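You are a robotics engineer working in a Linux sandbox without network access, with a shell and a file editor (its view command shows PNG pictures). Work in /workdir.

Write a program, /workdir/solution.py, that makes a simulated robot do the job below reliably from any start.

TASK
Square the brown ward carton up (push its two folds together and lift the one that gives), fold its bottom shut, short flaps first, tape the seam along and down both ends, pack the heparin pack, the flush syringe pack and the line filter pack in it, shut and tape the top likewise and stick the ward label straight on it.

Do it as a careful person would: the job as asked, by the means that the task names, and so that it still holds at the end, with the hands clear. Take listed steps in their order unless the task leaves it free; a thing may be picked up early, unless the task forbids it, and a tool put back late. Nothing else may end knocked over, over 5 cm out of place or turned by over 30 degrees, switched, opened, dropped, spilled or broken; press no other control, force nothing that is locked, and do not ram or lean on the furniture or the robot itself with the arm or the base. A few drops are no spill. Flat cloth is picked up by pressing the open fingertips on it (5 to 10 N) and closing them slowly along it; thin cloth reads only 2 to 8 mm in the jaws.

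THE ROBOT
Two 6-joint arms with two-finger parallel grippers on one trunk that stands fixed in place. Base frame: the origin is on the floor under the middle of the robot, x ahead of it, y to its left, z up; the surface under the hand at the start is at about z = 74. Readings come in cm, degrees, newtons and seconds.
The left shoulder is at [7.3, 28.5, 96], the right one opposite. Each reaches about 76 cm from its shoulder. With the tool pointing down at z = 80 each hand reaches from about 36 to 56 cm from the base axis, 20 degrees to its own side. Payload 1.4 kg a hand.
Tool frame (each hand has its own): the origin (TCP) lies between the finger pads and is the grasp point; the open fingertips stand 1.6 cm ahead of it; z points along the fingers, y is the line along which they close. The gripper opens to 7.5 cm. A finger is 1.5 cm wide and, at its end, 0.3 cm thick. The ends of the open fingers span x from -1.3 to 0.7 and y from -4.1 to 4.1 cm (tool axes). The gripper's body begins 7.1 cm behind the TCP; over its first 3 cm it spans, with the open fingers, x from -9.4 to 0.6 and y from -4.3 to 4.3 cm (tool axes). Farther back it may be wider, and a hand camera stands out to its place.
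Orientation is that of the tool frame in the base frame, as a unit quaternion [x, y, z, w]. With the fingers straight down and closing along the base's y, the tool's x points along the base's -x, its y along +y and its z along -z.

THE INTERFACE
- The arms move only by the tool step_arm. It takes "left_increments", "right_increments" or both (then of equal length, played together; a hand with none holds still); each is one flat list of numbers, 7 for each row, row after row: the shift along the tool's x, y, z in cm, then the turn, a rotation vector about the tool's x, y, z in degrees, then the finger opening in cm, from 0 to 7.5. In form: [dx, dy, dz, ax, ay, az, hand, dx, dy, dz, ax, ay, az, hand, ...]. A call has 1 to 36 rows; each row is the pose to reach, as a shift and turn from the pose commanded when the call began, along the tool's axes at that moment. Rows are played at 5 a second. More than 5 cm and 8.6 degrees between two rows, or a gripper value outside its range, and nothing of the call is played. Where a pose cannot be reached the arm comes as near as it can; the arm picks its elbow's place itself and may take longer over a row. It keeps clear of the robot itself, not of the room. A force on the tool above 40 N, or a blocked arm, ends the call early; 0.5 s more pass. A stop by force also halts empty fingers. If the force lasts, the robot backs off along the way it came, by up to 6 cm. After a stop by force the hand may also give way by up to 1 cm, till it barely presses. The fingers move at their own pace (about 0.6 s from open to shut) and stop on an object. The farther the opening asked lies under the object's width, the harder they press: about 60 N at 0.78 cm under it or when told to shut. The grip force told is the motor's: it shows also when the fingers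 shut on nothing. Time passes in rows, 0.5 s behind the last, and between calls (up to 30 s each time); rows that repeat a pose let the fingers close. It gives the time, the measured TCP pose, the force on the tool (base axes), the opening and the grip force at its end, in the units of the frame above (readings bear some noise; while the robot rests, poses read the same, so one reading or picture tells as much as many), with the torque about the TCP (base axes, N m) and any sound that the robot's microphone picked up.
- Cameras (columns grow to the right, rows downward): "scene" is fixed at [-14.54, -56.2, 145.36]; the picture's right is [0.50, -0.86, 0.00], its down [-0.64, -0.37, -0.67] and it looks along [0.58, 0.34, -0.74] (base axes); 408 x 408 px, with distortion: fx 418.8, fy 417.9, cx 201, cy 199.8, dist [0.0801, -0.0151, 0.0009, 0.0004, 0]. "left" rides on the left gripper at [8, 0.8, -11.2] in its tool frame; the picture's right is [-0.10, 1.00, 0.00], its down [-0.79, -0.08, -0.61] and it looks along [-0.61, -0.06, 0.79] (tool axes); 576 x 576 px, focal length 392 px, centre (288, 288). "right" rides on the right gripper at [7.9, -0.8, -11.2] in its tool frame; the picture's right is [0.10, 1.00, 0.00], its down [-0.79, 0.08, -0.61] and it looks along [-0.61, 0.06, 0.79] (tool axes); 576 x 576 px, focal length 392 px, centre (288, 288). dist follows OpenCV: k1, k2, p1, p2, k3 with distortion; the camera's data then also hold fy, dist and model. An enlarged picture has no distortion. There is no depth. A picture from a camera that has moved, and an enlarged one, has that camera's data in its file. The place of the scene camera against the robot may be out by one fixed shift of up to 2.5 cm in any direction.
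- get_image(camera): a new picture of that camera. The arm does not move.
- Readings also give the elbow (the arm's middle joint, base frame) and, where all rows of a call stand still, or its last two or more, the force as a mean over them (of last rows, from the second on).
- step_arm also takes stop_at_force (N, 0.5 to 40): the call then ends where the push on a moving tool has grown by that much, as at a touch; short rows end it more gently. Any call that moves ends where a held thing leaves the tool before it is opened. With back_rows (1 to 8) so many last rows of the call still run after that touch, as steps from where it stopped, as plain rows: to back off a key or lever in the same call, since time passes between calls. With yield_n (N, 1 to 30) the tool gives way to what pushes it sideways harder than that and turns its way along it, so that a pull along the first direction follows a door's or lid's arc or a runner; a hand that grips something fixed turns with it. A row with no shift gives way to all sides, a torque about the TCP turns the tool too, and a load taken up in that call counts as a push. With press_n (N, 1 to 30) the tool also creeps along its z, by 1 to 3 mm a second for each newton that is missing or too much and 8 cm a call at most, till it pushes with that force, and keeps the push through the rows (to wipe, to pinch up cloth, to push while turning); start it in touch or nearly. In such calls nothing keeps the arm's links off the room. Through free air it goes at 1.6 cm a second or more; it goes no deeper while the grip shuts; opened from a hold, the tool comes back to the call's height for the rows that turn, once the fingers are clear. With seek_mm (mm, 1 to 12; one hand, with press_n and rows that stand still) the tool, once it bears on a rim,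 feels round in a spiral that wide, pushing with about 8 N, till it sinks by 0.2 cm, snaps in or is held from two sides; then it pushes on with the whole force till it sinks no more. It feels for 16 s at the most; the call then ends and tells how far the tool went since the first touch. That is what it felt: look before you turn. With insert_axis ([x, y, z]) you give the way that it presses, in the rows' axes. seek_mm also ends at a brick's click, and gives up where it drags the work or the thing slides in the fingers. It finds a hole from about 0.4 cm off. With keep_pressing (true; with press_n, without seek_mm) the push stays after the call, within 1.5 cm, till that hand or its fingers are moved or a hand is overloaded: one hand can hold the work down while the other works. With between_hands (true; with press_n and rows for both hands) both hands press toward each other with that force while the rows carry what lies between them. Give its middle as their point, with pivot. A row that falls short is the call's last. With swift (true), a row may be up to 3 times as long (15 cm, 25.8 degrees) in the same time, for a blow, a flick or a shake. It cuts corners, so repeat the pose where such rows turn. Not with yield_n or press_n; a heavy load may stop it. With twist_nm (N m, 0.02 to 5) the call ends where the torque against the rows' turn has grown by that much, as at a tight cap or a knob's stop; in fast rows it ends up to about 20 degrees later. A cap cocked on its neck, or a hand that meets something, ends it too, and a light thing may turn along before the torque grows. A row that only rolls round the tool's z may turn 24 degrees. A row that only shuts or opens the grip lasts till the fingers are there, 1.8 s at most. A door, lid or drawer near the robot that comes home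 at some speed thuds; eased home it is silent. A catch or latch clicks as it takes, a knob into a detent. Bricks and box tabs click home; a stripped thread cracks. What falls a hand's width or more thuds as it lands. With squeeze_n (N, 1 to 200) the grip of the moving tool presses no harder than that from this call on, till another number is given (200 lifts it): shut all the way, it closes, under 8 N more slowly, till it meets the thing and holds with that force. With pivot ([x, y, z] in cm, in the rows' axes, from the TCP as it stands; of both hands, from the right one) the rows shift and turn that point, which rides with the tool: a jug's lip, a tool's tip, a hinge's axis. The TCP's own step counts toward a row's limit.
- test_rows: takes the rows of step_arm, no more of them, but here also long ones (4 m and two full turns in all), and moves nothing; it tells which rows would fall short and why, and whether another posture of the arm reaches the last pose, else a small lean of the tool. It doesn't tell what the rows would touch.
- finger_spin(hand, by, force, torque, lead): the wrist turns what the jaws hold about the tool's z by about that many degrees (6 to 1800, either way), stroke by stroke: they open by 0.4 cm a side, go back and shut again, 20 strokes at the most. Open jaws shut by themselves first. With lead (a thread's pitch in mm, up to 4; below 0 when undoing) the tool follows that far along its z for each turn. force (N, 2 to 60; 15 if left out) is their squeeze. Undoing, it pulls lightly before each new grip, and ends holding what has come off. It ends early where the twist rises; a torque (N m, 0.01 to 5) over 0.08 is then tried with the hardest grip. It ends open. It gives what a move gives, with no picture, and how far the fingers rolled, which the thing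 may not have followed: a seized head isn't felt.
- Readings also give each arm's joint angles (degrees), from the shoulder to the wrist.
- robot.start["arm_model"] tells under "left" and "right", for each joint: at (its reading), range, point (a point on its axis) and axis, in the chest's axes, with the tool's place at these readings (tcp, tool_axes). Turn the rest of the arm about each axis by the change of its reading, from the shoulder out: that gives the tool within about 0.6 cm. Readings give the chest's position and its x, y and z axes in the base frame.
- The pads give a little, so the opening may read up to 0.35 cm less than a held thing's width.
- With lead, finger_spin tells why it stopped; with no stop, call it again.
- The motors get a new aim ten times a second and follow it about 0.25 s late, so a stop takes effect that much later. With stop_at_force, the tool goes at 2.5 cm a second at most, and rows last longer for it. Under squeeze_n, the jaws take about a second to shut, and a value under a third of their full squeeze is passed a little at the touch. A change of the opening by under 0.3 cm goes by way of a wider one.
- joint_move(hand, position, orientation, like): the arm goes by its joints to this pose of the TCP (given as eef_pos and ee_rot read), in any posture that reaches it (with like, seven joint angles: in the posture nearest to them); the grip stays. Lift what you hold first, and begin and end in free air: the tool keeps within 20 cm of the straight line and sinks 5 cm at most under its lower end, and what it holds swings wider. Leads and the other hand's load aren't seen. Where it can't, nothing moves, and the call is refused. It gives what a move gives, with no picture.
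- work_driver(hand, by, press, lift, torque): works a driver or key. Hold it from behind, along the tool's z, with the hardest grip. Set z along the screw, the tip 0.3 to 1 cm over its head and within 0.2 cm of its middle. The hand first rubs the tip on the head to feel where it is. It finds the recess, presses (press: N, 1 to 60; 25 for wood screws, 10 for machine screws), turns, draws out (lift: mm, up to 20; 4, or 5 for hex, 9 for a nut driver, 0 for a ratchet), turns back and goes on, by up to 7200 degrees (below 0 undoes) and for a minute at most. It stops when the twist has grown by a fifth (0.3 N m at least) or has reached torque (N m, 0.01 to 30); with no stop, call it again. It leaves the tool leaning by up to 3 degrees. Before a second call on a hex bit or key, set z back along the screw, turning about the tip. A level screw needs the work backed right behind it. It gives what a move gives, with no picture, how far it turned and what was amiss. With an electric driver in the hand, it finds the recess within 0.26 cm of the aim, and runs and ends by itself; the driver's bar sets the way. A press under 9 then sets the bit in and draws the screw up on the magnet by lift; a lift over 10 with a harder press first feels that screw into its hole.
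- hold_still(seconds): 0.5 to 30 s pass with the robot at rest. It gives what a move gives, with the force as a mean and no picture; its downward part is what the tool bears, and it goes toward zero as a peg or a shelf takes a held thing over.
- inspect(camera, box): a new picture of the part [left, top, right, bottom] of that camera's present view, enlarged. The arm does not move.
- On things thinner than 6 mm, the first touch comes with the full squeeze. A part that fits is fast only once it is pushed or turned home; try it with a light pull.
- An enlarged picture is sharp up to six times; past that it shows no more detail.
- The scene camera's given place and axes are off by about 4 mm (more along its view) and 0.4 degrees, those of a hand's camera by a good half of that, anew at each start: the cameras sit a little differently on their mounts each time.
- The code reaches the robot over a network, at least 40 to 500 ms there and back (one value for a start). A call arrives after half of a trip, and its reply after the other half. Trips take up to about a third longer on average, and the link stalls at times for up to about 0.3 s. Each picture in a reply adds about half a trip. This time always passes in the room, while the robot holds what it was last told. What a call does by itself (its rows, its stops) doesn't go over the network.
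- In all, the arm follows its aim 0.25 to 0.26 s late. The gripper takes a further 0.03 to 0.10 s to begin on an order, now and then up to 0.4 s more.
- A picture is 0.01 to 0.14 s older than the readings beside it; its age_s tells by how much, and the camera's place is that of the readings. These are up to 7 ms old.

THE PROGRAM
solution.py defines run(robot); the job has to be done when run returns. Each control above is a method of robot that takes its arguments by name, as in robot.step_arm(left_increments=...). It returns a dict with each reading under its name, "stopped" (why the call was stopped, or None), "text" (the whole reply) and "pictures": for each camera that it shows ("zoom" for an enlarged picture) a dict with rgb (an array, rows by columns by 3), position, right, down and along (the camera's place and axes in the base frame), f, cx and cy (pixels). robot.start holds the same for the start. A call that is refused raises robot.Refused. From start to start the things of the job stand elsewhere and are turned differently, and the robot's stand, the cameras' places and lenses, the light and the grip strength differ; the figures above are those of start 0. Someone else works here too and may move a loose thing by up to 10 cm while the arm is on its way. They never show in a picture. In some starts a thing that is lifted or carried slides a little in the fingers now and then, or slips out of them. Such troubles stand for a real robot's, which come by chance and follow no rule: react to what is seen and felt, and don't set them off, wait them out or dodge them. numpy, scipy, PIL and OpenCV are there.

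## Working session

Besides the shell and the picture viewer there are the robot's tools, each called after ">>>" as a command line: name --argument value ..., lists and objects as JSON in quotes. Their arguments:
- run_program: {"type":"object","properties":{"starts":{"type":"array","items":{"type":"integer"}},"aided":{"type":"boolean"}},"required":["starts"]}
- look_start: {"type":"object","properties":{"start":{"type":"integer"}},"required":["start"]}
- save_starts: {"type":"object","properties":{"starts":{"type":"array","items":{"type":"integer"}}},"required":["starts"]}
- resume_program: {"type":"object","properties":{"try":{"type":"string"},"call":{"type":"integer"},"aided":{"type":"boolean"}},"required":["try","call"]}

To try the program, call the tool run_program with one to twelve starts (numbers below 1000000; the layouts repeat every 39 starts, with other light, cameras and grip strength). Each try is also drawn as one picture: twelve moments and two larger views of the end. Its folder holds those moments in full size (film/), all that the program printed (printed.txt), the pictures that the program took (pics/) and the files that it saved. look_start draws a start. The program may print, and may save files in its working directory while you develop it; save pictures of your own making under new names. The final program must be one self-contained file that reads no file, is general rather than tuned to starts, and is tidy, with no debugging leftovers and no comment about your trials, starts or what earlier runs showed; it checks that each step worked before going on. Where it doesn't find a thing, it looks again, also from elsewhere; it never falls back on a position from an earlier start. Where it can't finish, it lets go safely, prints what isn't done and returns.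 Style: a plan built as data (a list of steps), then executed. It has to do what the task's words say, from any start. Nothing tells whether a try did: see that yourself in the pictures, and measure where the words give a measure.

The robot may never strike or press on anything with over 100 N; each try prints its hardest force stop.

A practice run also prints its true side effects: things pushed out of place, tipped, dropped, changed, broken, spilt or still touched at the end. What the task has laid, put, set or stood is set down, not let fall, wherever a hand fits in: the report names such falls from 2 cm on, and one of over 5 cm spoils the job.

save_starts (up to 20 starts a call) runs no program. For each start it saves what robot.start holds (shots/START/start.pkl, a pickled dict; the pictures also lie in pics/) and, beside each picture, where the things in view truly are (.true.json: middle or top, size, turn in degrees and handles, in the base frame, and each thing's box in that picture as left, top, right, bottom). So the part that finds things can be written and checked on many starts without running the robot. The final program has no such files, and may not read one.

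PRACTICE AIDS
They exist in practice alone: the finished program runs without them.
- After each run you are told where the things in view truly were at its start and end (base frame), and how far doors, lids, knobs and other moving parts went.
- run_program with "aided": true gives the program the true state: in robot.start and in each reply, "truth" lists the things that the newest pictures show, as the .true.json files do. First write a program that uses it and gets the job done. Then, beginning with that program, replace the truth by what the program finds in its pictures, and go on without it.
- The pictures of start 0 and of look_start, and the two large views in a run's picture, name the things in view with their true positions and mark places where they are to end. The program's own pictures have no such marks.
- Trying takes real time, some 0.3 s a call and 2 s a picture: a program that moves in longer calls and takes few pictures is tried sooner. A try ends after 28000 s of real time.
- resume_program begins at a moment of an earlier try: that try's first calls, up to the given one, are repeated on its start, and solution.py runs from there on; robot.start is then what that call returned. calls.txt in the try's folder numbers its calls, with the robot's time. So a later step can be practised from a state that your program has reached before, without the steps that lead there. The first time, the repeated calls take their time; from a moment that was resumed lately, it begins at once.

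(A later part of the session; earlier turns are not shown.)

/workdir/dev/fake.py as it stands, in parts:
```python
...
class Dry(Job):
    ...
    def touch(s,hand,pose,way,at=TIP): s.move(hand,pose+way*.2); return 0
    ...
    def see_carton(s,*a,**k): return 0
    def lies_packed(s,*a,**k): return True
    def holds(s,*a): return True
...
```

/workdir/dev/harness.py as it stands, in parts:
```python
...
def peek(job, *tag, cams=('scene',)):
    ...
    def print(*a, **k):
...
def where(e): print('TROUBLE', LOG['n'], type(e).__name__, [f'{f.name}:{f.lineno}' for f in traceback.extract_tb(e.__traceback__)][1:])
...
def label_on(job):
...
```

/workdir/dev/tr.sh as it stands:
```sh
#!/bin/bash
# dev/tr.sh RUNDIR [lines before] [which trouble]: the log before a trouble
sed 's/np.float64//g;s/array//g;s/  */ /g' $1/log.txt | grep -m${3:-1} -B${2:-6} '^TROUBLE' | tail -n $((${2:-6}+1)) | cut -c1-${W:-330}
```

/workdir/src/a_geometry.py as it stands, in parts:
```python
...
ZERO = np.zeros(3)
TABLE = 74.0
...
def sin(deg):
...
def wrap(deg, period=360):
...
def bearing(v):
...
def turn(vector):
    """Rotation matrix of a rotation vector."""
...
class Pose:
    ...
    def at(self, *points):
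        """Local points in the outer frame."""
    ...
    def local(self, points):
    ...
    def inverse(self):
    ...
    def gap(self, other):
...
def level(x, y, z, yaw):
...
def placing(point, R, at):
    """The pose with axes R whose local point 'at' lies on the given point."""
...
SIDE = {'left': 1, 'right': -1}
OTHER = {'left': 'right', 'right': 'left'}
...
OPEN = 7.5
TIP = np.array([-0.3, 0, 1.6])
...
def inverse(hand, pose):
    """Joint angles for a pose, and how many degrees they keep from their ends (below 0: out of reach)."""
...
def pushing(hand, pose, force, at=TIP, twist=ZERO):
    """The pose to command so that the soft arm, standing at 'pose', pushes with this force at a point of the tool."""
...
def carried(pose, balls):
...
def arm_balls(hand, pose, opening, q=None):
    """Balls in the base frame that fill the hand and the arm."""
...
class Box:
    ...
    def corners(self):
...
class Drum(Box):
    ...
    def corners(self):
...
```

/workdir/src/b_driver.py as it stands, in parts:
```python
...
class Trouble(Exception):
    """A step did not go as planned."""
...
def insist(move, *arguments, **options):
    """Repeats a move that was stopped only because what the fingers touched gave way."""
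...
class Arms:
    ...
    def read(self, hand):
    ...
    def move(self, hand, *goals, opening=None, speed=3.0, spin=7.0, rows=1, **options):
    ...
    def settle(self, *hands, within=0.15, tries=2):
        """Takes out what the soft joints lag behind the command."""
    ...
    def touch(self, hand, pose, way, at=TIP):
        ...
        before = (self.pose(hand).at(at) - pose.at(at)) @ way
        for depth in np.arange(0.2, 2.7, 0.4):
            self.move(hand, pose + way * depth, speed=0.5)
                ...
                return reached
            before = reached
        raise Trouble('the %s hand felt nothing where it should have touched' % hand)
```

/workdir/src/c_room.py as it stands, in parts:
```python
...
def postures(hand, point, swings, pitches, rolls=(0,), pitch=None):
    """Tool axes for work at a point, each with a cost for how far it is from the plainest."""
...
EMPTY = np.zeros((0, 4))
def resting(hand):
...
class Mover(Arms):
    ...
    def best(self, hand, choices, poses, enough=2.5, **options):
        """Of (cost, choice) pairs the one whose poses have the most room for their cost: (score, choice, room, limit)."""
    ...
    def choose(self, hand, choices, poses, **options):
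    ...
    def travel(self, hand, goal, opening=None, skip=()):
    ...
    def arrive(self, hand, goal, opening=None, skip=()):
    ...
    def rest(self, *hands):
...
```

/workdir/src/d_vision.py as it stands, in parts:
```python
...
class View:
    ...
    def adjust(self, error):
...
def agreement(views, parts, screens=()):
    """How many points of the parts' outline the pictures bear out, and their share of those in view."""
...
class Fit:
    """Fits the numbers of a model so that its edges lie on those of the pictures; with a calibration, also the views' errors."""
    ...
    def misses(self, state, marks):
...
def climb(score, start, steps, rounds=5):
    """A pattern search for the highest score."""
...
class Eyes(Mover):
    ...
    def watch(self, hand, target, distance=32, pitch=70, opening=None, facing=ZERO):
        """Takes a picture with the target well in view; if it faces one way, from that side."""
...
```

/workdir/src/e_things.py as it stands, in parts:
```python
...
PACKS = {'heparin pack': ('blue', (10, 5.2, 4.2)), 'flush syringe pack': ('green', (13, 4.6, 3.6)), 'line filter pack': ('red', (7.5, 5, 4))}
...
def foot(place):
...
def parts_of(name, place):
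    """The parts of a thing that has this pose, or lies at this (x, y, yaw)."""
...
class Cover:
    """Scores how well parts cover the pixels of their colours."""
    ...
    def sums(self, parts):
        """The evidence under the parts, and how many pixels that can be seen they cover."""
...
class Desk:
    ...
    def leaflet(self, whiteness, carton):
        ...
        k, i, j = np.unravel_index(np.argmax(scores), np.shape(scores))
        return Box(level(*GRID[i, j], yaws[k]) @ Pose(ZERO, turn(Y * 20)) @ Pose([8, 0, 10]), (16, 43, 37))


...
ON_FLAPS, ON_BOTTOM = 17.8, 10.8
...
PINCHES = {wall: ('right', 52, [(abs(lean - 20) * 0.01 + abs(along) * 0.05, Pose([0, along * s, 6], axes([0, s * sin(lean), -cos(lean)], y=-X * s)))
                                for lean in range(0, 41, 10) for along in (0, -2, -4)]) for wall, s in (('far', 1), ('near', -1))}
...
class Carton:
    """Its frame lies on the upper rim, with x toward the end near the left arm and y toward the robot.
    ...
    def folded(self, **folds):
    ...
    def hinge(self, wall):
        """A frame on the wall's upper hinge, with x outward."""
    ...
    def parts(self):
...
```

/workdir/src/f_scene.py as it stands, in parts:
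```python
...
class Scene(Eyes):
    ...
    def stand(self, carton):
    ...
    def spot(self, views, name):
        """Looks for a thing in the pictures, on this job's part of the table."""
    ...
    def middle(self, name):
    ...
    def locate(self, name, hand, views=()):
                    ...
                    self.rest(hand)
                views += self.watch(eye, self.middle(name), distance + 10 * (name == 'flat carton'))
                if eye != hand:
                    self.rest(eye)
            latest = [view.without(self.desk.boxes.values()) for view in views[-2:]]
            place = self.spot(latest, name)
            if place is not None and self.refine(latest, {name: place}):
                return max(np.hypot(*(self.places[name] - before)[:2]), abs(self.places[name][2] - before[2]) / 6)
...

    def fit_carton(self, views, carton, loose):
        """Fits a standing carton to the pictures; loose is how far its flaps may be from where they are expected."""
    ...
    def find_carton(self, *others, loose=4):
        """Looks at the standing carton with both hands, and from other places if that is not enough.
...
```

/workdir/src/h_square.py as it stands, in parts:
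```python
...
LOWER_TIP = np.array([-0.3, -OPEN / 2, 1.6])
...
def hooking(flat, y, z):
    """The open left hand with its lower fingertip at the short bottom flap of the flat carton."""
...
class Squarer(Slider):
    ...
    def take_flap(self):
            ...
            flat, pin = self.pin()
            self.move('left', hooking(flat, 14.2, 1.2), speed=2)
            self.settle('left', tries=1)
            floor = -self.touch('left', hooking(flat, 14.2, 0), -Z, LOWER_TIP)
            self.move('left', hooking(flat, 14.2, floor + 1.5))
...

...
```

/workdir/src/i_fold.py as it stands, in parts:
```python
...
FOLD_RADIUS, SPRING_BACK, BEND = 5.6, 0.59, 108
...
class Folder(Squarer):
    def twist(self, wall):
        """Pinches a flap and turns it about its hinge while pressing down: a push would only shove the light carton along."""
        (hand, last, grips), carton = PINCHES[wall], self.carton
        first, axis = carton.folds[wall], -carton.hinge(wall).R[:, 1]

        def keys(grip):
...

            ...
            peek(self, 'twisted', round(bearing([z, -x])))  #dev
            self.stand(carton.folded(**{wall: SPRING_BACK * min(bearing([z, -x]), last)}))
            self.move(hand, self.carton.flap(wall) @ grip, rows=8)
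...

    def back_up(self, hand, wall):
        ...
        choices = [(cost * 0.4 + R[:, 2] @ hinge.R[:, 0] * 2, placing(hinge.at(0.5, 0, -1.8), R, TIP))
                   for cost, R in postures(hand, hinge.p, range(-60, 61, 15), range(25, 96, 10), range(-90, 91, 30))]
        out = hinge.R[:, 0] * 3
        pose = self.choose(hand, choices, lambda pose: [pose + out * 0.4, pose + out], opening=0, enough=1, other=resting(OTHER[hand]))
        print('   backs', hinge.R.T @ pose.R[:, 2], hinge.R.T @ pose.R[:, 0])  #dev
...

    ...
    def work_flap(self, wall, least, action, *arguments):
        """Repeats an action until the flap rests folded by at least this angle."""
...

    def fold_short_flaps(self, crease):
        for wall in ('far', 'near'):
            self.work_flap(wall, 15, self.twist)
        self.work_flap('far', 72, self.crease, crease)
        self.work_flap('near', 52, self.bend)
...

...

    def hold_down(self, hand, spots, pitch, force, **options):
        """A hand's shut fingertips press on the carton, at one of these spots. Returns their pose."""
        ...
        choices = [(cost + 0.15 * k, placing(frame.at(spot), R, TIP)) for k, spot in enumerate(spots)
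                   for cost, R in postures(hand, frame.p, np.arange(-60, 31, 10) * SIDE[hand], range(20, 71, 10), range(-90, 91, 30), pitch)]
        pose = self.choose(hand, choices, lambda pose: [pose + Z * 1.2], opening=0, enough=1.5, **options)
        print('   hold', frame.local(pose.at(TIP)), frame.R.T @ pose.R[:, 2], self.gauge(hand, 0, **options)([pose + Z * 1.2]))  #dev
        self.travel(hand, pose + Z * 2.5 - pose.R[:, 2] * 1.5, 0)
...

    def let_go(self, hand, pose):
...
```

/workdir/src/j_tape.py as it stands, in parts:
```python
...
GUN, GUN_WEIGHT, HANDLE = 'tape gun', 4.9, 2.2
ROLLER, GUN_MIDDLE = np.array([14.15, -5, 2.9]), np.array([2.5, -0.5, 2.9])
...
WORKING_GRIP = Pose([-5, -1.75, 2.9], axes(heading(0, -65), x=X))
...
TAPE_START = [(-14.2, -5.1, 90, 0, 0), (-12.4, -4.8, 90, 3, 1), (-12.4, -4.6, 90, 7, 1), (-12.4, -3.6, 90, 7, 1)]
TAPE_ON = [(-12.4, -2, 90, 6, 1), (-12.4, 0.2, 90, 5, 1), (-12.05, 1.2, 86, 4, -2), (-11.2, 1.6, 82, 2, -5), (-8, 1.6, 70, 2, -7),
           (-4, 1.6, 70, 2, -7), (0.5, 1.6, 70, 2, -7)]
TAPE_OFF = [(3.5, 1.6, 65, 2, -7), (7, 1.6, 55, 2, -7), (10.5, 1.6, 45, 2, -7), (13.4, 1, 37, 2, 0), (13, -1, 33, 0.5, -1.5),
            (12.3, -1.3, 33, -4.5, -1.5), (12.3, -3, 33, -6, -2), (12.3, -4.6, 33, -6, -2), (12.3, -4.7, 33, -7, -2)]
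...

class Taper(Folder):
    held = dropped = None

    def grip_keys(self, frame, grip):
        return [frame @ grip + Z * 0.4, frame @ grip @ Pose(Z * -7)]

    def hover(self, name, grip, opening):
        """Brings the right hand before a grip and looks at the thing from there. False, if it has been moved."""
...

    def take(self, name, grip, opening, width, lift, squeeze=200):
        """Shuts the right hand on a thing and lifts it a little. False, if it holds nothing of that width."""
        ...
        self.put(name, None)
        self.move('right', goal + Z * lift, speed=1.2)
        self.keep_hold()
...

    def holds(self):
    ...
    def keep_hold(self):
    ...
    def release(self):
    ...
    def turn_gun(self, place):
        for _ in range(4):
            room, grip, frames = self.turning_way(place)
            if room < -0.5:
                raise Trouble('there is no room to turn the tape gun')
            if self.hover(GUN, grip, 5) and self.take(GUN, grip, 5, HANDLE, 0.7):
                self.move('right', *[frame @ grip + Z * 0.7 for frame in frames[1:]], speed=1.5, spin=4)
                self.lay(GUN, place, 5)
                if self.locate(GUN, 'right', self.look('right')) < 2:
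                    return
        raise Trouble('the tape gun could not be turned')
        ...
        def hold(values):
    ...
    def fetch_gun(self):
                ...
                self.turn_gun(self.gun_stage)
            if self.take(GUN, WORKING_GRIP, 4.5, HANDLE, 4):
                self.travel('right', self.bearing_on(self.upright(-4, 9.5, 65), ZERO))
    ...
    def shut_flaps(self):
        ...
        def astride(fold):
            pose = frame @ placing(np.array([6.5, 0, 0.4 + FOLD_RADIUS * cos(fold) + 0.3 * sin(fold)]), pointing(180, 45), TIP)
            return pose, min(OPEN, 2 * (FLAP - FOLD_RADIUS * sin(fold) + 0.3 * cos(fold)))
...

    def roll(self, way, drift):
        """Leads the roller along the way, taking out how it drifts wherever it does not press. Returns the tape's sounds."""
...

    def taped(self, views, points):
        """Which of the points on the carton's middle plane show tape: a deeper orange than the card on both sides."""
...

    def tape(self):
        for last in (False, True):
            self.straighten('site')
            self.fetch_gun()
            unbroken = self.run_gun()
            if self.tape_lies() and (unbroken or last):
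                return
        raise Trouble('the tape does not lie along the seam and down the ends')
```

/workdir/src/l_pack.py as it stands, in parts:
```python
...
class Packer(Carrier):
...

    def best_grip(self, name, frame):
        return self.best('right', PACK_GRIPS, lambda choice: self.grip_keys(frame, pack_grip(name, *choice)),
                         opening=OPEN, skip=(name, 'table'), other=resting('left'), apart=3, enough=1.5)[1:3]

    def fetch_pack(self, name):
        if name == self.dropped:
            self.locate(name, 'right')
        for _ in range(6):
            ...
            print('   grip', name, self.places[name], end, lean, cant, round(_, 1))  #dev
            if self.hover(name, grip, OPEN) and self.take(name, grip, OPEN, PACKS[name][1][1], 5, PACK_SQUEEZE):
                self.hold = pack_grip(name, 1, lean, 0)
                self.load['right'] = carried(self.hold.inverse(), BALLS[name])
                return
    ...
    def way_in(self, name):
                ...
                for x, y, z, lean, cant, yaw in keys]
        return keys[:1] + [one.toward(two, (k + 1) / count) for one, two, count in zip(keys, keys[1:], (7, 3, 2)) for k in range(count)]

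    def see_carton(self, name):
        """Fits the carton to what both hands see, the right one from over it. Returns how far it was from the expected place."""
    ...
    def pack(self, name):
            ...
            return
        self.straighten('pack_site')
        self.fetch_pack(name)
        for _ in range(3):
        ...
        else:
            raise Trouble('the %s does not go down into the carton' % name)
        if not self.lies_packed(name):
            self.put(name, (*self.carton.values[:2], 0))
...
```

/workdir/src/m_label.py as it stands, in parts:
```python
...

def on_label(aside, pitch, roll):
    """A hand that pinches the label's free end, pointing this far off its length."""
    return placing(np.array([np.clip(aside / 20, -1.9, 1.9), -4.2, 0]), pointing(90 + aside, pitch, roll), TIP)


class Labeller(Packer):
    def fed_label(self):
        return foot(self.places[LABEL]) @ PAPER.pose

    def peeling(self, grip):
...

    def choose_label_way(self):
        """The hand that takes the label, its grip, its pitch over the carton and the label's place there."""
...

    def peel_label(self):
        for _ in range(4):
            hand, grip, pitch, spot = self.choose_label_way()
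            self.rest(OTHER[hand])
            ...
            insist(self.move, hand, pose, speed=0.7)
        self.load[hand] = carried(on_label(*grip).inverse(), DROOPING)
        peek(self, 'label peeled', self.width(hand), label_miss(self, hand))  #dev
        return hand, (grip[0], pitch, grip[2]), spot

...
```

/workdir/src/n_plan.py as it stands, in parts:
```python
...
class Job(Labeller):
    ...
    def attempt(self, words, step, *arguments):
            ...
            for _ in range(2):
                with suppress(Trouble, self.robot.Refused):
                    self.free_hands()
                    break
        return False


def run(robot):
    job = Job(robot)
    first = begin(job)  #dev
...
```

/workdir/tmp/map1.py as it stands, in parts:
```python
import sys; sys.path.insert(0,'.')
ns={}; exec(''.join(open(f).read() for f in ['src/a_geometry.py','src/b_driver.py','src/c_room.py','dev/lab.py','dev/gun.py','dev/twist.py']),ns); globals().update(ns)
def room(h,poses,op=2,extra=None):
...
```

```bash
cd /workdir; for s in 9 1 2 10 22; do echo "-- $s"; sed 's/np.float64//g;s/array//g;s/  */ /g;s/[()]//g' runs/092_start$s/log.txt | awk '/== 14 /{f=1} f' | grep -E "label way|label seen|hold |label held|label left" | sed -E 's/ [lrb]\[[^]]*\]//g; s/ [a-z]+=[-0-9]+//g' | cut -c1-175 | head -8; done; cat dev/fake.py | grep -n -i -A4 label | head -40
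```

```text
-- 9
 label way right 10, 15, -90, 15 [ 0. -2.8 0.6] 90.0 0.7
 label seen [ 0.32 -3.65 93.86 41.29 -23.49 124.68] [0.26 0.19 2.95] 28 0.93 'true', [ 0.1, -3.7, 1.3], 91, 11, [85.0, 87.1], True
 label seen [ 0.1 -2.71 88.85 41.3 -23.6 124.35] [0.31 0.16 2.26] 25 1.0 'true', [-0.3, -2.7, 1.2], 87, 10, [85.0, 87.0], True
 hold [ 1.54 -5.54 0.6 ] [-0.58 0.5 -0.64] 0.41970738780131145, 'arm'
#678 label held 'true', [-0.3, -2.7, 1.2], 87, 3, [85.0, 87.1], True [48.0, -18.3, 79.5] -54.0 90
#682 label left 'true', [ 3.6, -2.1, 1.1], 80, 9, [85.0, 86.9], True [48.0, -18.3, 79.5] -54.0 90
 label seen [ 0.1 -2.71 88.85 42.05 -20.16 127.94] [ 2. 2. 10.] 0 0.0 'true', [-0.2, -8.7, 11.2], 41, 90, [89.6, 102.5], True
 label way right 10, 15, -90, 33 [-1.5 -2.8 0.6] 90.0 0.7
-- 1
 label way right 30, 15, -90, 15 [ 0. -2.8 0.6] 90.0 0.7
 label seen [ -0.04 -3.55 93.97 40.61 -23.63 123.33] [0.16 0.1 1.45] 42 0.84 'true', [ 0. , -3.6, 1.2], 92, 9, [85.0, 87.0], True
 label seen [ -0.08 -2.67 90.58 40.63 -23.59 123.31] [0.19 0.11 1.55] 40 0.82 'true', [-0.1, -2.9, 1.2], 88, 9, [85.0, 87.1], True
 hold [-1.06 -4.18 0.6 ] [-0.66 0.39 -0.64] 1.1544045988745486, 'carton outer flap'
#678 label held 'true', [ 0.1, -3.1, 1.2], 92, 20, [85.0, 87.1], True [47.7, -18.4, 79.5] -56.0 90
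#682 label left 'true', [ 0.1, -2.9, 0.2], 91, 0, [85.0, 85.1], True [47.6, -18.4, 79.5] -56.0 90
 label seen [ 0.11 -2.77 91.06 39.65 -24.23 118.7 ] [0.08 0.07 0.8 ] 76 1.0 'true', [ 0.1, -2.8, 0.2], 91, 0, [85.0, 85.1], True
-- 2
 label way right 20, 15, -90, 15 [0. 2.8 0.6] 90.0 0.7
 label seen [ -0.25 2.55 95.4 40.72 -23.28 122.11] [0.32 0.14 2.21] 33 0.82 'true', [0.1, 2.3, 1.3], 92, 11, [84.9, 87.2], True
 label seen [ -0.05 2.89 90.09 40.79 -23.27 121.67] [0.32 0.13 2.13] 28 0.72 'true', [0.3, 2.6, 1.3], 86, 11, [84.9, 87.2], True
 hold [-0.05 0.39 0.6 ] [-0.59 0.49 -0.64] 1.0268998849769004, 'arm'
#668 label held 'true', [0.4, 2.7, 1.1], 86, 6, [84.9, 86.8], True [48.4, -19.6, 79.5] -58.0 90
#672 label left 'true', [0.4, 2.8, 0.2], 86, 0, [85.0, 85.0], True [48.4, -19.6, 79.5] -58.0 90
 label seen [ 0.5 2.95 85.38 41.09 -24.01 121.32] [0.08 0.06 0.78] 73 1.0 'true', [0.4, 2.8, 0.2], 86, 0, [85.0, 85.0], True
-- 10
 label way right 50, 15, -90, 24 [ 0. -2.8 0.6] 90.0 1.0
 label seen [ 0.05 -3.5 88.51 39.81 -23.5 127.21] [0.23 0.1 1.5 ] 39 0.76 'true', [-0. , -3. , 1.3], 91, 5, [85.0, 87.2], True
 hold [-0.99 -4.97 0.6 ] [-0.71 0.28 -0.64] 1.1516979266052894, 'carton outer flap'
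#745 label held 'true', [ 0.1, -3. , 1.3], 92, 10, [85.0, 87.2], True [47.4, -19.9, 79.5] -57.0 90
#749 label left 'true', [ 0.2, -2.9, 0.2], 93, 0, [85.0, 85.1], True [47.4, -19.9, 79.5] -57.0 90
 label seen [ 0.18 -2.68 91.94 46.64 -18.86 129.28] [0.1 0.09 1.29] 55 1.0 'true', [ 0.1, -2.8, 0.2], 92, 0, [85.0, 85.0], True
-- 22
 label way right 30, 15, -90, 15 [ 0. -2.8 0.6] 90.0 0.7
 label seen [ -0.79 -3.21 91.83 42.66 -24.78 123.76] [0.19 0.08 1.43] 39 0.78 'true', [ 0. , -3.3, 1.2], 92, 10, [85.0, 87.1], True
 label seen [ 0.83 -2.65 90.89 42.68 -24.74 123.68] [0.21 0.09 1.45] 40 0.82 'true', [ 0.8, -2.8, 1.2], 90, 10, [85.0, 87.1], True
 hold [ 0.87 -5.15 0.6 ] [-0.66 0.39 -0.64] 1.155298218763565, 'carton outer flap'
#664 label held 'true', [ 0.8, -2.8, 1.2], 90, 9, [85.0, 87.0], True [49.1, -20.2, 79.5] -56.0 90
#668 label left 'true', [ 0.9, -2.7, 0.3], 90, 0, [85.0, 85.2], True [49.1, -20.2, 79.5] -56.0 90
 label seen [ 0.85 -2.62 89.8 42.4 -24.13 118.74] [0.09 0.07 0.88] 71 1.0 'true', [ 0.9, -2.6, 0.2], 90, 0, [85.0, 85.1], True
39:    def see_label(s,hand,goal): s.watch(hand,goal.p,30,60); return goal
40-    def nudge_flap(s,*a): Job.nudge_flap(s,*a); return True
41-INK=dict(table=(112,135,118),card=(170,125,80),tape=(190,120,40),red=(185,55,50),white=(215,208,200),dark=(35,38,42),pack=(215,208,200),green=(40,140,90),blue=(50,90,180))
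42-def render(f,hand):
43-    s=SIDE[hand]; C=f.P[hand]@Pose([8,.8*s,-11.2],axes(unit([-.61,-.06*s,.79]),x=unit([-.10*s,1,0])))
```

```bash
cd /workdir; grep -h -o -E "(   touch [-0-9.]+ [-0-9.]+)+(   floor [-0-9.]+)?" runs/092_start*/log.txt | sed -E 's/   touch [-0-9.]+//g; s/   floor/ F/' | tr '\n' '|'; echo; for s in 4 8; do dev/tr.sh runs/092_start$s 3; done
```

```text
 -0.28 -0.16 F 0.16| -0.2 -0.13| -0.53 -0.41 F 0.41| 0.17 0.23 0.29| -0.22 -0.13 F 0.13| 0.06 0.38 0.42| 0.25 0.48 0.57 0.7| 0.15 0.6 0.99 1.12 1.23| -0.29 -0.18 F 0.18| 0.15 0.24 0.35| -0.33 -0.22 F 0.22| 0.16 0.19 0.28| -0.28 -0.2| 0.05 0.27 0.35| 0.09 0.42 0.54| 0.21 0.59 0.94 1.4 1.72 2.19 2.47| 0.16 0.59 0.83 0.94| -0.59 -0.49 F 0.49| 0.21 0.64 0.99 1.12 1.2| -0.13| -0.21 -0.08 F 0.08| 0.24 0.41 0.48| 0.19 0.35 0.43| -0.28 -0.16 F 0.16| 0.24 0.51 0.71 0.85| -0.2 -0.09 F 0.09| 0.2 0.29 0.42| 0.16 0.57 0.71 0.82| 0.25 0.67 0.97 1.09 1.17| -0.43 -0.35 F 0.35| 0.18 0.42 0.52| 0.15 0.53 0.67 0.78| 0.14 0.51 0.84 0.95 1.07| 0.19 0.59 0.99 1.11 1.19| -0.29| -0.3| -0.3| -0.56 -0.45 F 0.45| -0.15 -0.09| 0.14 0.25 0.36|
 touch 0.2 0.21 touch 0.6 0.64 touch 1.0 0.99 touch 1.4 1.12 touch 1.8 1.2 bench [ 37.4 -22.17] 48 False
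 pin [ 7. -5. 0.9]
 touch 0.2 -0.13Trouble while trying to square the carton up: stopped in row 1 (left hand): the force on the tool passed its limit at 42 N (the readings are from after the stop); the commanded pose is now the measured one
TROUBLE 42 Trouble ['square_up:1553', 'take_flap:1500', 'touch:431', 'move:411', 'play:376']
 touch 0.2 0.19 touch 0.6 0.59 touch 1.0 0.99 touch 1.4 1.11 touch 1.8 1.19 bench [ 29.33 -26.38] 23 False
 pin [ 7. -5. 0.9]
 touch 0.2 -0.29Trouble while trying to square the carton up: stopped in row 1 (left hand): the force on the tool passed its limit at 46 N (the readings are from after the stop); the commanded pose is now the measured one
TROUBLE 64 Trouble ['square_up:1553', 'take_flap:1500', 'touch:431', 'move:411', 'play:376']
```

```bash
cd /workdir; cat tmp/sub.py; cat > tmp/e1.py <<'E'
from sub import *
# touch
between('src/b_driver.py', "        for depth in np.arange(0.2, 2.7, 0.4):", "            before = reached",
'''        for depth in np.arange(0.2, 3, 0.3):
            self.move(hand, pose + way * depth, speed=0.5)
            reached = (self.pose(hand).at(at) - pose.at(at)) @ way
            print('   touch', round(depth, 1), round(reached, 2), end='')  #dev
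            if depth - reached > (0.3 if reached < before + 0.13 else 0.55):
                return reached + 0.1
''')
sub('src/h_square.py', "            self.move('left', hooking(flat, 14.2, 1.2), speed=2)\n", "            self.move('left', hooking(flat, 14.2, 1.4), speed=2)\n")
sub('src/h_square.py', "floor = -self.touch('left', hooking(flat, 14.2, 0), -Z, LOWER_TIP)", "floor = 1.1 - self.touch('left', hooking(flat, 14.2, 1.1), -Z, LOWER_TIP)")
# leaflet
sub('src/e_things.py', "@ Pose([8, 0, 10]), (16, 43, 37))", "@ Pose([7.2, 0, 10]), (16, 43, 37))")
# locate
sub('src/f_scene.py', """                views += self.watch(eye, self.middle(name), distance + 10 * (name == 'flat carton'))
""", """                with suppress(Trouble):
                    views += self.watch(eye, self.middle(name), distance + 10 * (name == 'flat carton'))
""")
sub('src/f_scene.py', "            place = self.spot(latest, name)\n            if place is not None and", "            place = self.spot(latest, name) if latest else None\n            if place is not None and")
# twist
f='src/i_fold.py'
sub(f, '''    def twist(self, wall):
        """Pinches a flap and turns it about its hinge while pressing down: a push would only shove the light carton along."""
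        (hand, last, grips), carton = PINCHES[wall], self.carton
        first, axis = carton.folds[wall], -carton.hinge(wall).R[:, 1]
''', '''    def twist(self, wall, last=None):
        """Pinches a flap and turns it about its hinge while pressing down: a push would only shove the light carton along."""
        (hand, usual, grips), carton = PINCHES[wall], self.carton
        first, last, axis = carton.folds[wall], last or usual, -carton.hinge(wall).R[:, 1]
''')
sub(f, "            self.stand(carton.folded(**{wall: SPRING_BACK * min(bearing([z, -x]), last)}))", "            self.stand(carton.folded(**{wall: SPRING_BACK * min(bearing([z, -x]), last, key=abs)}))")
sub(f, '''    def fold_short_flaps(self, crease):
        for wall in ('far', 'near'):
            self.work_flap(wall, 15, self.twist)
''', '''    def start_flap(self, wall):
        """Twists a short flap in. If it stays up, a long flap may lean into its way: that one is bent outward."""
        self.twist(wall)
        if self.carton.folds[wall] < 15:
            self.twist(max('outer', 'inner', key=self.carton.folds.get), -16)

    def fold_short_flaps(self, crease):
        for wall in ('far', 'near'):
            self.work_flap(wall, 15, self.start_flap)
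''')
between(f, "    def hold_down(self, hand, spots, pitch, force, **options):", "        print('   hold'", '''    def presses(self, hand, spots, pitch):
        """Poses, with their costs, in which a hand's shut fingertips stand just over one of these spots of the carton."""
        frame = self.carton.frame
        return [(cost + 0.15 * k, placing(frame.at(spot) + Z * 1.2, R, TIP)) for k, spot in enumerate(spots)
                for cost, R in postures(hand, frame.p, np.arange(-60, 31, 10) * SIDE[hand], range(20, 71, 10), range(-90, 91, 30), pitch)]

    def hold_down(self, hand, spots, force, **options):
        """A hand's shut fingertips press on the carton, at one of these spots. Returns their pose."""
        pose = self.choose(hand, self.presses(hand, spots), lambda pose: [pose], opening=0, enough=1.5, **options) - Z * 1.2
        frame = self.carton.frame  #dev
''')
sub(f, "def presses(self, hand, spots, pitch):", "def presses(self, hand, spots):")
sub(f, "range(-90, 91, 30), pitch)]\n\n    def hold_down", "range(-90, 91, 30))]\n\n    def hold_down")
# tape
f='src/j_tape.py'
sub(f, "(-4, 1.6, 70, 2, -7), (0.5, 1.6, 70, 2, -7)]", "(-4, 1.6, 70, 2, -7), (-0.3, 1.6, 72, 2, -7)]")
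between(f, "TAPE_OFF = [", "\n\nclass Taper", '''TAPE_OFF = [(3.5, 1.6, 65, 2, -7), (7, 1.6, 55, 2, -7), (10.5, 1.6, 45, 2, -7), (13.4, 1, 37, 2, 0), (13.1, -1, 33, 0.5, -1.5)]
TAPE_DOWN = [(12.3, -1.3, 33, -4.5, -1.5), (12.3, -2.4, 33, -6, -2), (12.3, -3.5, 33, -6, -2), (12.3, -4.6, 33, -6, -2), (12.3, -4.7, 33, -7, -2)]
TAPE_CUT = [(13.2, -4.8, 45, 0, 0), (13.5, -4.8, 60, 0, 0), (15.3, -4.8, 75, 0, 0), (18, -5.5, 82, 0, 0), (20.5, -6, 85, 0, 0), (23, -6.5, 85, 0, 0),
            (25, -6.5, 87, 0, 0)]
''')
sub(f, "    held = dropped = None\n", "    held = dropped = None\n    strips = ()\n")
sub(f, "        self.move('right', goal + Z * lift, speed=1.2)", "        self.move('right', goal + lift, speed=1.2)")
sub(f, "self.take(GUN, grip, 5, HANDLE, 0.7)", "self.take(GUN, grip, 5, HANDLE, Z * 0.7)")
sub(f, "self.take(GUN, WORKING_GRIP, 4.5, HANDLE, 4)", "self.take(GUN, WORKING_GRIP, 4.5, HANDLE, Z * 4)")
sub(f, "np.array([6.5, 0, 0.4 + FOLD", "np.array([7, 0, 0.4 + FOLD")
between(f, "    def roll(self, way, drift):", "    def taped(self", '''    def roll_to(self, x, z, tilt, push_x, push_z):
        """Leads the roller to a place and takes out how it drifts wherever it does not press. Returns by how much it misses."""
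        frame, force, text = self.carton.frame, np.array([push_x, 0, push_z]), ''
        with suppress(Trouble):
            pose = self.upright(x + self.drift[0], z + self.drift[2], tilt, self.drift[1])
            text = self.move('right', self.bearing_on(pose, frame.R @ force), speed=0.5, spin=3, rows=3)
        self.keep_hold()
        miss = [x, 0, z] - frame.local(self.pose('right').at(self.hold.local(ROLLER)))
        self.drift += 0.6 * np.clip(miss, -0.8, 0.8) * (abs(force) < 3) * (force.any() or x < 0 or Y)
        self.sounds += re.findall(r'\\b(?:rip|snap)\\b', text)
        print(f' {x},{z}:', *miss.round(1), *re.findall(r'\\b(?:rip|snap)\\b', text), end=';')  #dev
        return miss

    def roll(self, way):
        """Rolls along the way, and returns what the tape sounded like."""
        self.sounds = []
        for step in way:
            miss = self.roll_to(*step)
            if way is TAPE_DOWN and miss[2] < -0.5:
                self.roll_to(13.6, step[1], 29, 0, -1.5)
                self.roll_to(*step)
            if way is TAPE_CUT and 'snap' in self.sounds:
                break
        return self.sounds

    def change_hold(self, astride):
        """The left hand gets out of the gun's way, and holds the carton down beside the seam instead. Returns its pose there."""
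        axes, ahead = self.carton.frame.R, [self.upright(*step[:3]) for step in TAPE_OFF + TAPE_DOWN + TAPE_CUT]
        gun = {'gun %d %d' % (i, k): box for i, pose in enumerate(ahead) for k, (_, box) in enumerate(parts_of(GUN, pose @ self.hold.inverse()))}
        for shift in ((1.5, -0.5, 0.7), (5, -1.5, 1.8)):
            with suppress(Trouble):
                self.move('left', astride + axes @ shift, speed=1)
        return self.hold_down('left', [(x, -5.7, 0.6) for x in (3, 6, 0, -3)], axes @ [2, 0, -22], skip=('flap',),
                              other=np.vstack([arm_balls('right', pose, 2) for pose in ahead]), extra=gun)

    def run_gun(self):
        """Lays one strip from the far wall over the seam to the near wall, and notes whether it took at the start and ran on unbroken."""
        self.travel('right', self.bearing_on(self.upright(-16, -3, 90), ZERO))
        astride, self.drift = self.shut_flaps(), np.zeros(3)
        start, sounds = self.roll(TAPE_START), self.roll(TAPE_ON)
        peek(self, 'half')  #dev
        holder = self.change_hold(astride)
        sounds += self.roll(TAPE_OFF) + self.roll(TAPE_DOWN)[:-1]
        peek(self, 'down')  #dev
        self.roll(TAPE_CUT)
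        self.strips += (start[-1:] == ['rip'] and 'snap' not in sounds,)
        self.move('right', self.bearing_on(self.upright(21, -4, 85), ZERO), speed=1)
        self.let_go('left', holder)
        self.move('right', *[self.bearing_on(self.upright(*step), ZERO) for step in ((19, 4, 88, 4), (8, 7, 88, 7))], speed=2)
        self.rest('left')
        self.lay(GUN, self.gun_stage, 4.5)

''')
between(f, "    def tape(self):", None, '''    def tape(self):
        while not ((any(self.strips) or len(self.strips) > 1) and self.tape_lies()):
            if len(self.strips) > 2:
                raise Trouble('the tape does not lie along the seam and down the ends')
            self.straighten('site')
            self.fetch_gun()
            self.run_gun()
        self.strips = ()
''')
# packs
f='src/l_pack.py'
between(f, "    def best_grip(self", "    def fetch_pack", '''    def best_grip(self, name, frame):
        """The best grip on a pack, and the room it leaves; none for which the elbow would have to sink toward the carton."""
        grips = [(cost, choice) for cost, choice in PACK_GRIPS if inverse('right', frame @ pack_grip(name, *choice))[0][1] < 67]
        return self.best('right', grips, lambda choice: self.grip_keys(frame, pack_grip(name, *choice)),
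                         opening=OPEN, skip=(name, 'table'), other=resting('left'), apart=3, enough=1.5)[1:3]

''')
sub(f, '''            if self.hover(name, grip, OPEN) and self.take(name, grip, OPEN, PACKS[name][1][1], 5, PACK_SQUEEZE):
                self.hold = pack_grip(name, 1, lean, 0)
''', '''            lift = foot(self.places[name]).R @ pack_grip(name, end, lean, 0).R[:, 2] * -5
            if self.hover(name, grip, OPEN) and self.take(name, grip, OPEN, PACKS[name][1][1], lift, PACK_SQUEEZE):
                self.hold, self.lying = pack_grip(name, 1, lean, 0), self.lying + Z * 90 * (1 - end)
''')
sub(f, "(7, 3, 2))", "(7, 3, 7))")
between(f, "    def see_carton(self", "    def lies_packed", '''    def carton_stays(self):
        """The left hand looks whether the carton still stands where it was; if not, both find it anew."""
        fit = self.fit_carton(self.watch('left', self.carton.frame.at(0, 0, -1), 44, 55), self.carton, 2)
        if fit.count > 40 and fit.match > 0.75 and np.linalg.norm((fit.values - self.carton.values)[:3] / (1, 1, 4)) < 1.3:
            return True
        self.find_carton()
        return False

    def lower(self, name):
        """Takes the pack down into the carton step by step and lets it go there. False, if the hand was held up on the way."""
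        way = self.way_in(name)
        sink = TABLE + FLOOR - parts_of(name, way[-1] @ self.hold.inverse())[0][1].corners()[:, 2].min()
        way, lag = way[:-7] + [pose + Z * sink * (k + 1) / 7 for k, pose in enumerate(way[-7:])], 0
        self.settle('right')
        for k, pose in enumerate(way):
            try:
                self.move('right', pose, speed=0.7)
            except Trouble:
                break
            if k in (7, 10, 17): print(' ', k, self.carton.frame.R.T @ (self.pose('right').p - pose.p), end='')  #dev
            lag, before = self.pose('right').p[2] - pose.p[2], lag
            if lag > 0.9 or lag > before + 0.3 and k > len(way) - 5:
                break
        arrived = not self.holds() or self.pose('right').p[2] < way[-1].p[2] + 1.6
        print(' lowered', k, round(lag, 2), arrived)  #dev
        if arrived:
            insist(self.grip, 'right', PACKS[name][1][1] + 1.2)
            self.release()
        insist(self.move, 'right', self.command['right'] @ Pose(Z * -2.5), *[pose for pose in way[::-1] if pose.p[2] > way[k].p[2] + 2.5], speed=2)
        return arrived

''')
between(f, "        self.straighten('pack_site')\n        self.fetch_pack(name)", "        else:\n            raise Trouble('the %s does not go down", '''        if self.held != name:
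            self.straighten('pack_site')
            self.fetch_pack(name)
        for _ in range(4):
            self.arrive('right', self.way_in(name)[0])
            self.keep_hold()
            if self.carton_stays() and self.lower(name):
                break
            if np.linalg.norm((self.carton.values[:3] - self.pack_site) / (1, 1, 2)) > 6:
                raise Trouble('the carton has left its site')
            self.find_carton()
''')
sub(f, '''        """The left hand looks whether the carton still stands where it was; if not, both find it anew."""
        fit = self.fit_carton(self.watch('left', self.carton.frame.at(0, 0, -1), 44, 55), self.carton, 2)
        if fit.count > 40 and fit.match > 0.75 and np.linalg.norm((fit.values - self.carton.values)[:3] / (1, 1, 4)) < 1.3:
            return True
        self.find_carton()
        return False
''', '''        """The left hand looks whether the carton still stands where it was."""
        fit = self.fit_carton(self.watch('left', self.carton.frame.at(0, 0, -1), 44, 55), self.carton, 2)
        return fit.count > 40 and fit.match > 0.75 and np.linalg.norm((fit.values - self.carton.values)[:3] / (1, 1, 4)) < 1.3
''')
sub(f, '''        for _ in range(4):
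            self.arrive('right', self.way_in(name)[0])
            self.keep_hold()
            if self.carton_stays() and self.lower(name):
                break
            if np.linalg.norm((self.carton.values[:3] - self.pack_site) / (1, 1, 2)) > 6:
                raise Trouble('the carton has left its site')
            self.find_carton()
''', '''        for just_seen in (False, True, True):
            self.arrive('right', self.way_in(name)[0])
            self.keep_hold()
            if (just_seen or self.carton_stays()) and self.lower(name):
                break
            self.find_carton()
            if np.linalg.norm((self.carton.values[:3] - self.pack_site) / (1, 1, 2)) > 6:
                raise Trouble('the carton has left its site')
''')
sub('src/n_plan.py', '''                with suppress(Trouble, self.robot.Refused):
                    self.free_hands()
                    break
''', '''                try:
                    self.free_hands()
                    break
                except Exception as trouble:
                    print('Trouble while freeing the hands: %s' % trouble)
                    where(trouble)  #dev
''')
E
PYTHONPATH=tmp python3 tmp/e1.py; cat dev/fake.py | head -40
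```

```text
def sub(f,a,b):
    f='/workdir/'+f; s=open(f).read(); assert a in s,(f,a); open(f,'w').write(s.replace(a,b,1))
def between(f,a,z,b):
    f='/workdir/'+f; s=open(f).read(); i=s.index(a); j=s.index(z,i) if z else len(s); open(f,'w').write(s[:i]+b+s[j:])
def FULL(T): return all(k in T for k in ('left wall','back wall','red tape gun','carton leaflet'))
Fake.test_rows=lambda s,**k:(setattr(s,'tests',getattr(s,'tests',0)+1),{'text':''})[1]
class Dry(Job):
    def survey(s):
        T=s.truth; a=np.array(T['left wall']['centre']); k=np.array(T['back wall']['centre'])
        s.put('flat carton',[*((a*15+k*22)/37)[:2],bearing(a-k)])
        for n in list(SHAPES)[1:]: t=T[{'tape gun':'red tape gun'}.get(n,n)]; s.put(n,[*t['centre'][:2],t['yaw']])
        D=s.desk=object.__new__(Desk); lf=T['carton leaflet']; D.yaw=-45 if lf['yaw']+90<-20 else 0; D.frame=level(0,0,TABLE,D.yaw)
        c=D.frame.local(s.middle('flat carton')); D.front,D.back,D.left=c[0]-20,c[0]+52,max(D.frame.local(s.middle(n))[1] for n in s.places)+11
        D.boxes={'left wall':Box(D.frame@Pose([0,D.left+21,50]),(400,40,100)),'back wall':Box(D.frame@Pose([D.back+21,0,50]),(40,400,100)),
                 'leaflet':Box(level(*lf['centre'][:2],TABLE,lf['yaw']+90)@Pose(X*-9.65,turn(Y*20))@Pose([8,0,10]),(16,43,37))}
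        D.border=D.frame.local(carried(foot(s.places['tape gun']),BALLS['tape gun'])[:,:3])[:,1].min()-7
        s.things.update({**D.boxes,'other work':Box(D.frame@Pose([60,D.border-30,0]),(200,60,18))})
        s.rest('right','left'); s.gun_home=s.places[GUN]
    def look(s,*h): return [None]
    def locate(s,name,hand,views=()):
        if not views: s.watch(hand,s.middle(name),34)
        return 0
    def refine(s,*a): return True
    def swing_flap(s,*g,**o): s.move('left',*g,**o)
    def find_carton(s,*a,**k):
        for h in SIDE: s.watch(h,s.carton.frame.at(0,0,-1),44,55)
    def touch(s,hand,pose,way,at=TIP): s.move(hand,pose+way*.2); return 0
    def grip(s,hand,opening,squeeze=200):
        Job.grip(s,hand,opening,squeeze); f=traceback.extract_stack()[-2].name
        w=sys._getframe(1).f_locals.get('width')
        if f=='take' and not opening: s.robot.floor=w; s.reading['right_gripper_width']=w
        elif hand=='right': s.robot.floor=0
        return {'pinch_flap':.25,'twist':.3,'take':sys._getframe(1).f_locals.get('width')}.get(f,opening)
    def check_gun(s): s.watch('left', s.carton.frame.at(0, 0, 7), 42, 35); return True
    def roll(s,way,drift):
        for x,z,t,*f in way: s.move('right',s.upright(x,z,t),speed=1,spin=5)
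        return ['rip']
    def tape_lies(s):
        s.find_carton(); s.watch('left', s.carton.frame.at(9, 0, -2), 28, facing=s.carton.frame.R[:, 0]); return True
    def see_carton(s,*a,**k): return 0
    def lies_packed(s,*a,**k): return True
    def holds(s,*a): return True
    def see_label(s,hand,goal): s.watch(hand,goal.p,30,60); return goal
    def nudge_flap(s,*a): Job.nudge_flap(s,*a); return True
```

```bash
cd /workdir; cat > tmp/e1.py <<'E'
from sub import *
sub('src/j_tape.py', "        sounds += self.roll(TAPE_OFF) + self.roll(TAPE_DOWN)[:-1]\n", "        sounds += self.roll(TAPE_OFF)\n        self.roll(TAPE_DOWN)\n")
sub('dev/fake.py', "def roll(s,way,drift):", "def roll(s,way):")
sub('dev/fake.py', "def see_carton(s,*a,**k): return 0", "def carton_stays(s): s.watch('left', s.carton.frame.at(0, 0, -1), 44, 55); return True")
sub('dev/fake.py', "def see_label(s,hand,goal): s.watch(hand,goal.p,30,60); return goal", "def see_label(s,hand,goal,tilt=0): s.watch(hand,s.carton.frame.at(goal.p),30,60); return goal")
f='src/m_label.py'
between(f, "WIPES = ", "\n\ndef on_label", '''PRESSES = np.array([(1.5, 1, 0), (2.3, 0.3, 0), (1.5, 3, 0), (2.3, 2.5, 0), (0, 2, 0), (0, 4, 0)])
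STROKES = [0.5, 2, 3.5, 5, -1, -2.4, -3.7, -5]
''')
between(f, "class Labeller", "    def fed_label", '''class Labeller(Packer):
    label_way = label_place = None

''')
between(f, "    def choose_label_way", "    def peel_label", '''    def pressing(self, hand, grip, spot, place):
        """Where the other hand may press the label's far half down, and what this hand takes up meanwhile."""
        way = self.laying(self.carton.frame @ spot, *grip)
        return place.at(PRESSES * [-np.sign(grip[0] + 0.1), 1, 1]), np.vstack([arm_balls(hand, pose, 1.2) for pose in way[2:]])

    def choose_label_way(self):
        """The hand that takes the label, its grips at the feeder and over the carton, and the label's place there."""
        results = []
        for hand in SIDE:
            away = resting(OTHER[hand])
            gauge = self.gauge(hand, 3, (LABEL + ' 1',), away)
            grips = [(abs(aside + 50 * SIDE[hand]) * 0.01 + abs(pitch - 15) * 0.03, (aside, pitch, roll))
                     for aside in range(-90, 91, 10) for pitch in (8, 15, 22, 30) for roll in (-90, 90)]
            grips = [(cost + 3 * max(0, 0.6 - room), grip) for cost, grip in grips
                     for room in [gauge([pose + Z * 0.3 for pose in self.peeling(on_label(*grip))], 0)[0]] if room > 0.1]
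            choices = [(cost + (pitch - 15) * 0.03, (grip, (grip[0], pitch, grip[2]))) for cost, grip in grips for pitch in (15, 24, 33)]
            for cost, spot in LABEL_SPOTS:
                score, choice, room, _ = self.best(hand, choices, lambda choice: [
                    pose + Z * 0.8 for pose in self.laying(self.carton.frame @ spot, *choice[1])[::-1]], enough=0.8, opening=1, other=away)
                results += [(score - cost, hand, choice, spot)] * int(room > 0.1)
        best = -20, None
        for score, hand, (grip, over), spot in sorted(results, key=lambda result: -result[0]):
            if score > best[0]:
                spots, taken = self.pressing(hand, over, spot, spot)
                room = self.best(OTHER[hand], self.presses(OTHER[hand], spots), lambda pose: [pose], enough=1.1, opening=0, other=taken)[2]
                best = max(best, (score - 4 * max(0, 1 - room), (hand, grip, over, spot)), key=lambda pair: pair[0])
                print('   label way', hand, grip, over, spot.p, spot.yaw, round(score, 1), round(room, 1))  #dev
        if best[1] is None:
            raise Trouble('no hand can take the label to the carton')
        return best[1]

''')
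sub(f, "hand, grip, pitch, spot = self.choose_label_way()", "hand, grip, over, spot = self.choose_label_way()")
sub(f, "        self.load[hand] = carried(on_label(*grip).inverse(), DROOPING)\n", "")
between(f, "        return hand, (grip[0], pitch, grip[2]), spot", None, '''        return hand, over, spot

    def see_label(self, hand, guess, tilt=0):
        """Fits the carton, and the label whose pinched end is raised by this tilt, to a picture from this hand.

        Returns the label's place in the carton's frame, or None."""
        views, height = self.watch(hand, self.carton.frame.at(guess.p), 30, 60), self.carton.height

        def paper(values):
            place = level(values[0], values[1], 0.25 + 5.7 * sin(tilt), values[2]) @ Pose(ZERO, turn(X * -tilt))
            return [('pale', Box(Carton(values[3:], height).frame @ place, PAPER.size))]

        cover = Cover(views, ['pale', 'card'])
        guess = np.r_[guess.p[:2], guess.yaw, self.carton.values]
        _, first = climb(lambda values: cover.sums(Carton(values[3:], height).parts() + paper(values))[0], guess, (1, 1, 5, 1, 1, 3, 0, 0, 0, 0, 0), 3)
        fit = Fit(views, lambda values: paper(values) + Carton(values[3:], height).parts(), guess, (2, 2, 10, 3, 3, 8, 1, 0.5, 0.5, 0.5, 0.5), start=first)
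        count, match = agreement(views, paper(fit.values))
        print('   label seen', fit.values[:6], fit.doubt[:3], count, round(match, 2), label_on(self))  #dev
        return level(*fit.values[:2], LID, fit.values[2]) if count >= 20 and match > 0.4 else None

    def lay_label(self, hand, grip, spot):
        """Trails the label onto the carton, corrects its place, and lets it go while the other hand presses it down."""
        aim, self.load[hand] = spot, carried(on_label(*grip).inverse(), DROOPING)
        self.arrive(hand, self.laying(self.carton.frame @ aim, *grip)[0])
        self.load[hand] = EMPTY
        for last in (False, False, False, True):
            way = self.laying(self.carton.frame @ aim, *grip)
            insist(self.move, hand, *way[1:3], speed=0.7)
            self.settle(hand, tries=1)
            found = self.see_label(OTHER[hand], spot, 10)
            if found is None:
                self.label_way = None
                raise Trouble('the label did not come along to the carton')
            shift, angle = found.gap(spot)
            if last or shift < 1 and angle < 3:
                break
            aim = spot @ found.inverse() @ aim
            self.move(hand, way[1], speed=1)
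        spots, taken = self.pressing(hand, grip, aim, found)
        holder = self.hold_down(OTHER[hand], spots, -Z * 10, other=taken)
        peek(self, 'label held', label_on(self))  #dev
        insist(self.grip, hand, 1.2)
        insist(self.move, hand, way[3], speed=0.6)
        self.let_go(OTHER[hand], holder)
        peek(self, 'label left', label_on(self))  #dev
        self.label_place = found

    def wipe_label(self, frame):
        """The right hand's shut fingertips rub the label down in strokes across it. They only pull, as a push would shove the carton."""
        def strokes(R):
            across = frame.R[:, 0] * np.sign(frame.R[:, 0] @ R[:, 2]) * 3.1
            return [[placing(frame.at(Y * y) + across * end, R, TIP) for end in (1, -1)] for y in STROKES]

        R = self.choose('right', postures('right', frame.p, range(-40, 41, 10), (30, 36, 41), (-90, 90), 36),
                        lambda R: [pose + Z * 2 for k in (3, -1) for pose in strokes(R)[k]], opening=0, enough=1.5)
        self.arrive('right', strokes(R)[0][0] + Z * 3, 0)
        way = [pose for start, end in strokes(R) for pose in
               (start + Z, start, *[pushing('right', pose, -Z * 8) for pose in (start, end, end)], end + Z)]
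        self.move('right', *way, way[-1] + Z * 6, speed=1.6)

    def stick_label(self):
        self.find_carton(loose=0)
        if not self.label_place:
            self.label_way = self.label_way or self.peel_label()
            self.lay_label(*self.label_way)
        self.rest(*sorted(SIDE, key=self.label_way[0].__eq__))
        self.label_place = self.see_label('right', self.label_place)
        if self.label_place:
            self.wipe_label(self.carton.frame @ self.label_place)
            self.label_place = self.see_label('right', self.label_place)
        if not self.label_place:
            self.grip(self.label_way[0], 0)
            raise Trouble('the label has not stayed on the carton')
        if abs(wrap(self.label_place.yaw - 90, 180)) > 8:
            raise Trouble('the label does not lie straight on the carton')
''')
E
PYTHONPATH=tmp python3 tmp/e1.py; dev/mk.sh dev/r1.py; cat > tmp/a.py <<'E'
exec(open('/workdir/tmp/vis.py').read())
for s in [1,2,9,10,22]:
    V=load(f'runs/092_start{s}',lambda d:d['step']=='stick_label')
    for v in V:
        T=v.T; t=T['ward label']
        if v.hand!='left' or 'ward label' not in v.rec['fresh'] or t['centre'][2]<85.3 or t['centre'][2]>87: continue
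        a, b = np.array(T['left wall']['centre']), np.array(T['right wall']['centre']); B = level(*(a + b)[:2] / 2, TABLE + ON_BOTTOM, bearing(a - b))
        true=np.r_[B.local(t['centre'])[:2],wrap(t['yaw']-B.yaw)]
        j=Job.__new__(Job); j.carton=Carton(*v.rec['job'][1]); j.watch=lambda *a:[v]; label_on=lambda j:''
        out=[]
        for tilt in (0,6,10,13):
            v.adjust(np.zeros(6)); p=print; print=lambda *a:None
            f=j.see_label('left',level(0,2.8*np.sign(true[1]),LID,90),tilt); print=p
            out.append(f and (np.r_[f.p[:2],f.yaw]-true).round(1))
        print(s,true.round(1),*out)
E
OMP_NUM_THREADS=1 python3 tmp/a.py | sed 's/np.float64//g;s/  */ /g'
```

```text
1 [ 0. -3.6 91.7] [-0.7 0.4 2.6] [-0.6 0. -0.1] [-0.8 -0.3 -3.3] [-0.7 -0.5 -5.4]
1 [-0.1 -2.9 87.7] [-0.7 0.5 2.7] [-0.6 0.1 0.3] [-0.8 -0.1 -2.5] [-0.8 -0.3 -4.7]
2 [ 0.1 2.3 91.6] [-1. 0.9 -1.1] [-1. 0.1 -0.1] [-0.9 -0.1 -2.8] [-0.8 -0.3 -4.6]
2 [ 0.3 2.6 85.6] [-1. 0.5 6.7] [-0.9 0.2 2.2] [-0.8 0. -0.3] [-0.7 -0.1 -1.9]
9 [ 0.1 -3.7 91.1] [-0.3 0.3 2.3] [-0.3 -0. -0.1] [-0.3 -0.3 -2.3] [-0.4 -0.6 -4.3]
9 [-0.3 -2.7 87.1] [-0.2 0.2 2.2] [-0.2 -0. -0.2] [-0.2 -0.2 -1.8] [-0.3 -0.4 -2.7]
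10 [-0. -3. 91.] [-1. 0.1 -5.6] [-0.2 -0.5 -4.9] [ 0.8 -0.6 -5.9] [ 1.1 -0.8 -7. ]
22 [ 0. -3.3 91.7] [-1.1 0.4 0.2] [-0.4 0.1 -2.9] [-0.5 -0.2 -5.1] [-0.6 -0.4 -7.2]
22 [ 0.8 -2.8 89.7] [-1.2 0.4 0.7] [-0.5 0.1 -2.2] [-0.7 -0.2 -4.7] [-0.7 -0.4 -6.5]
```

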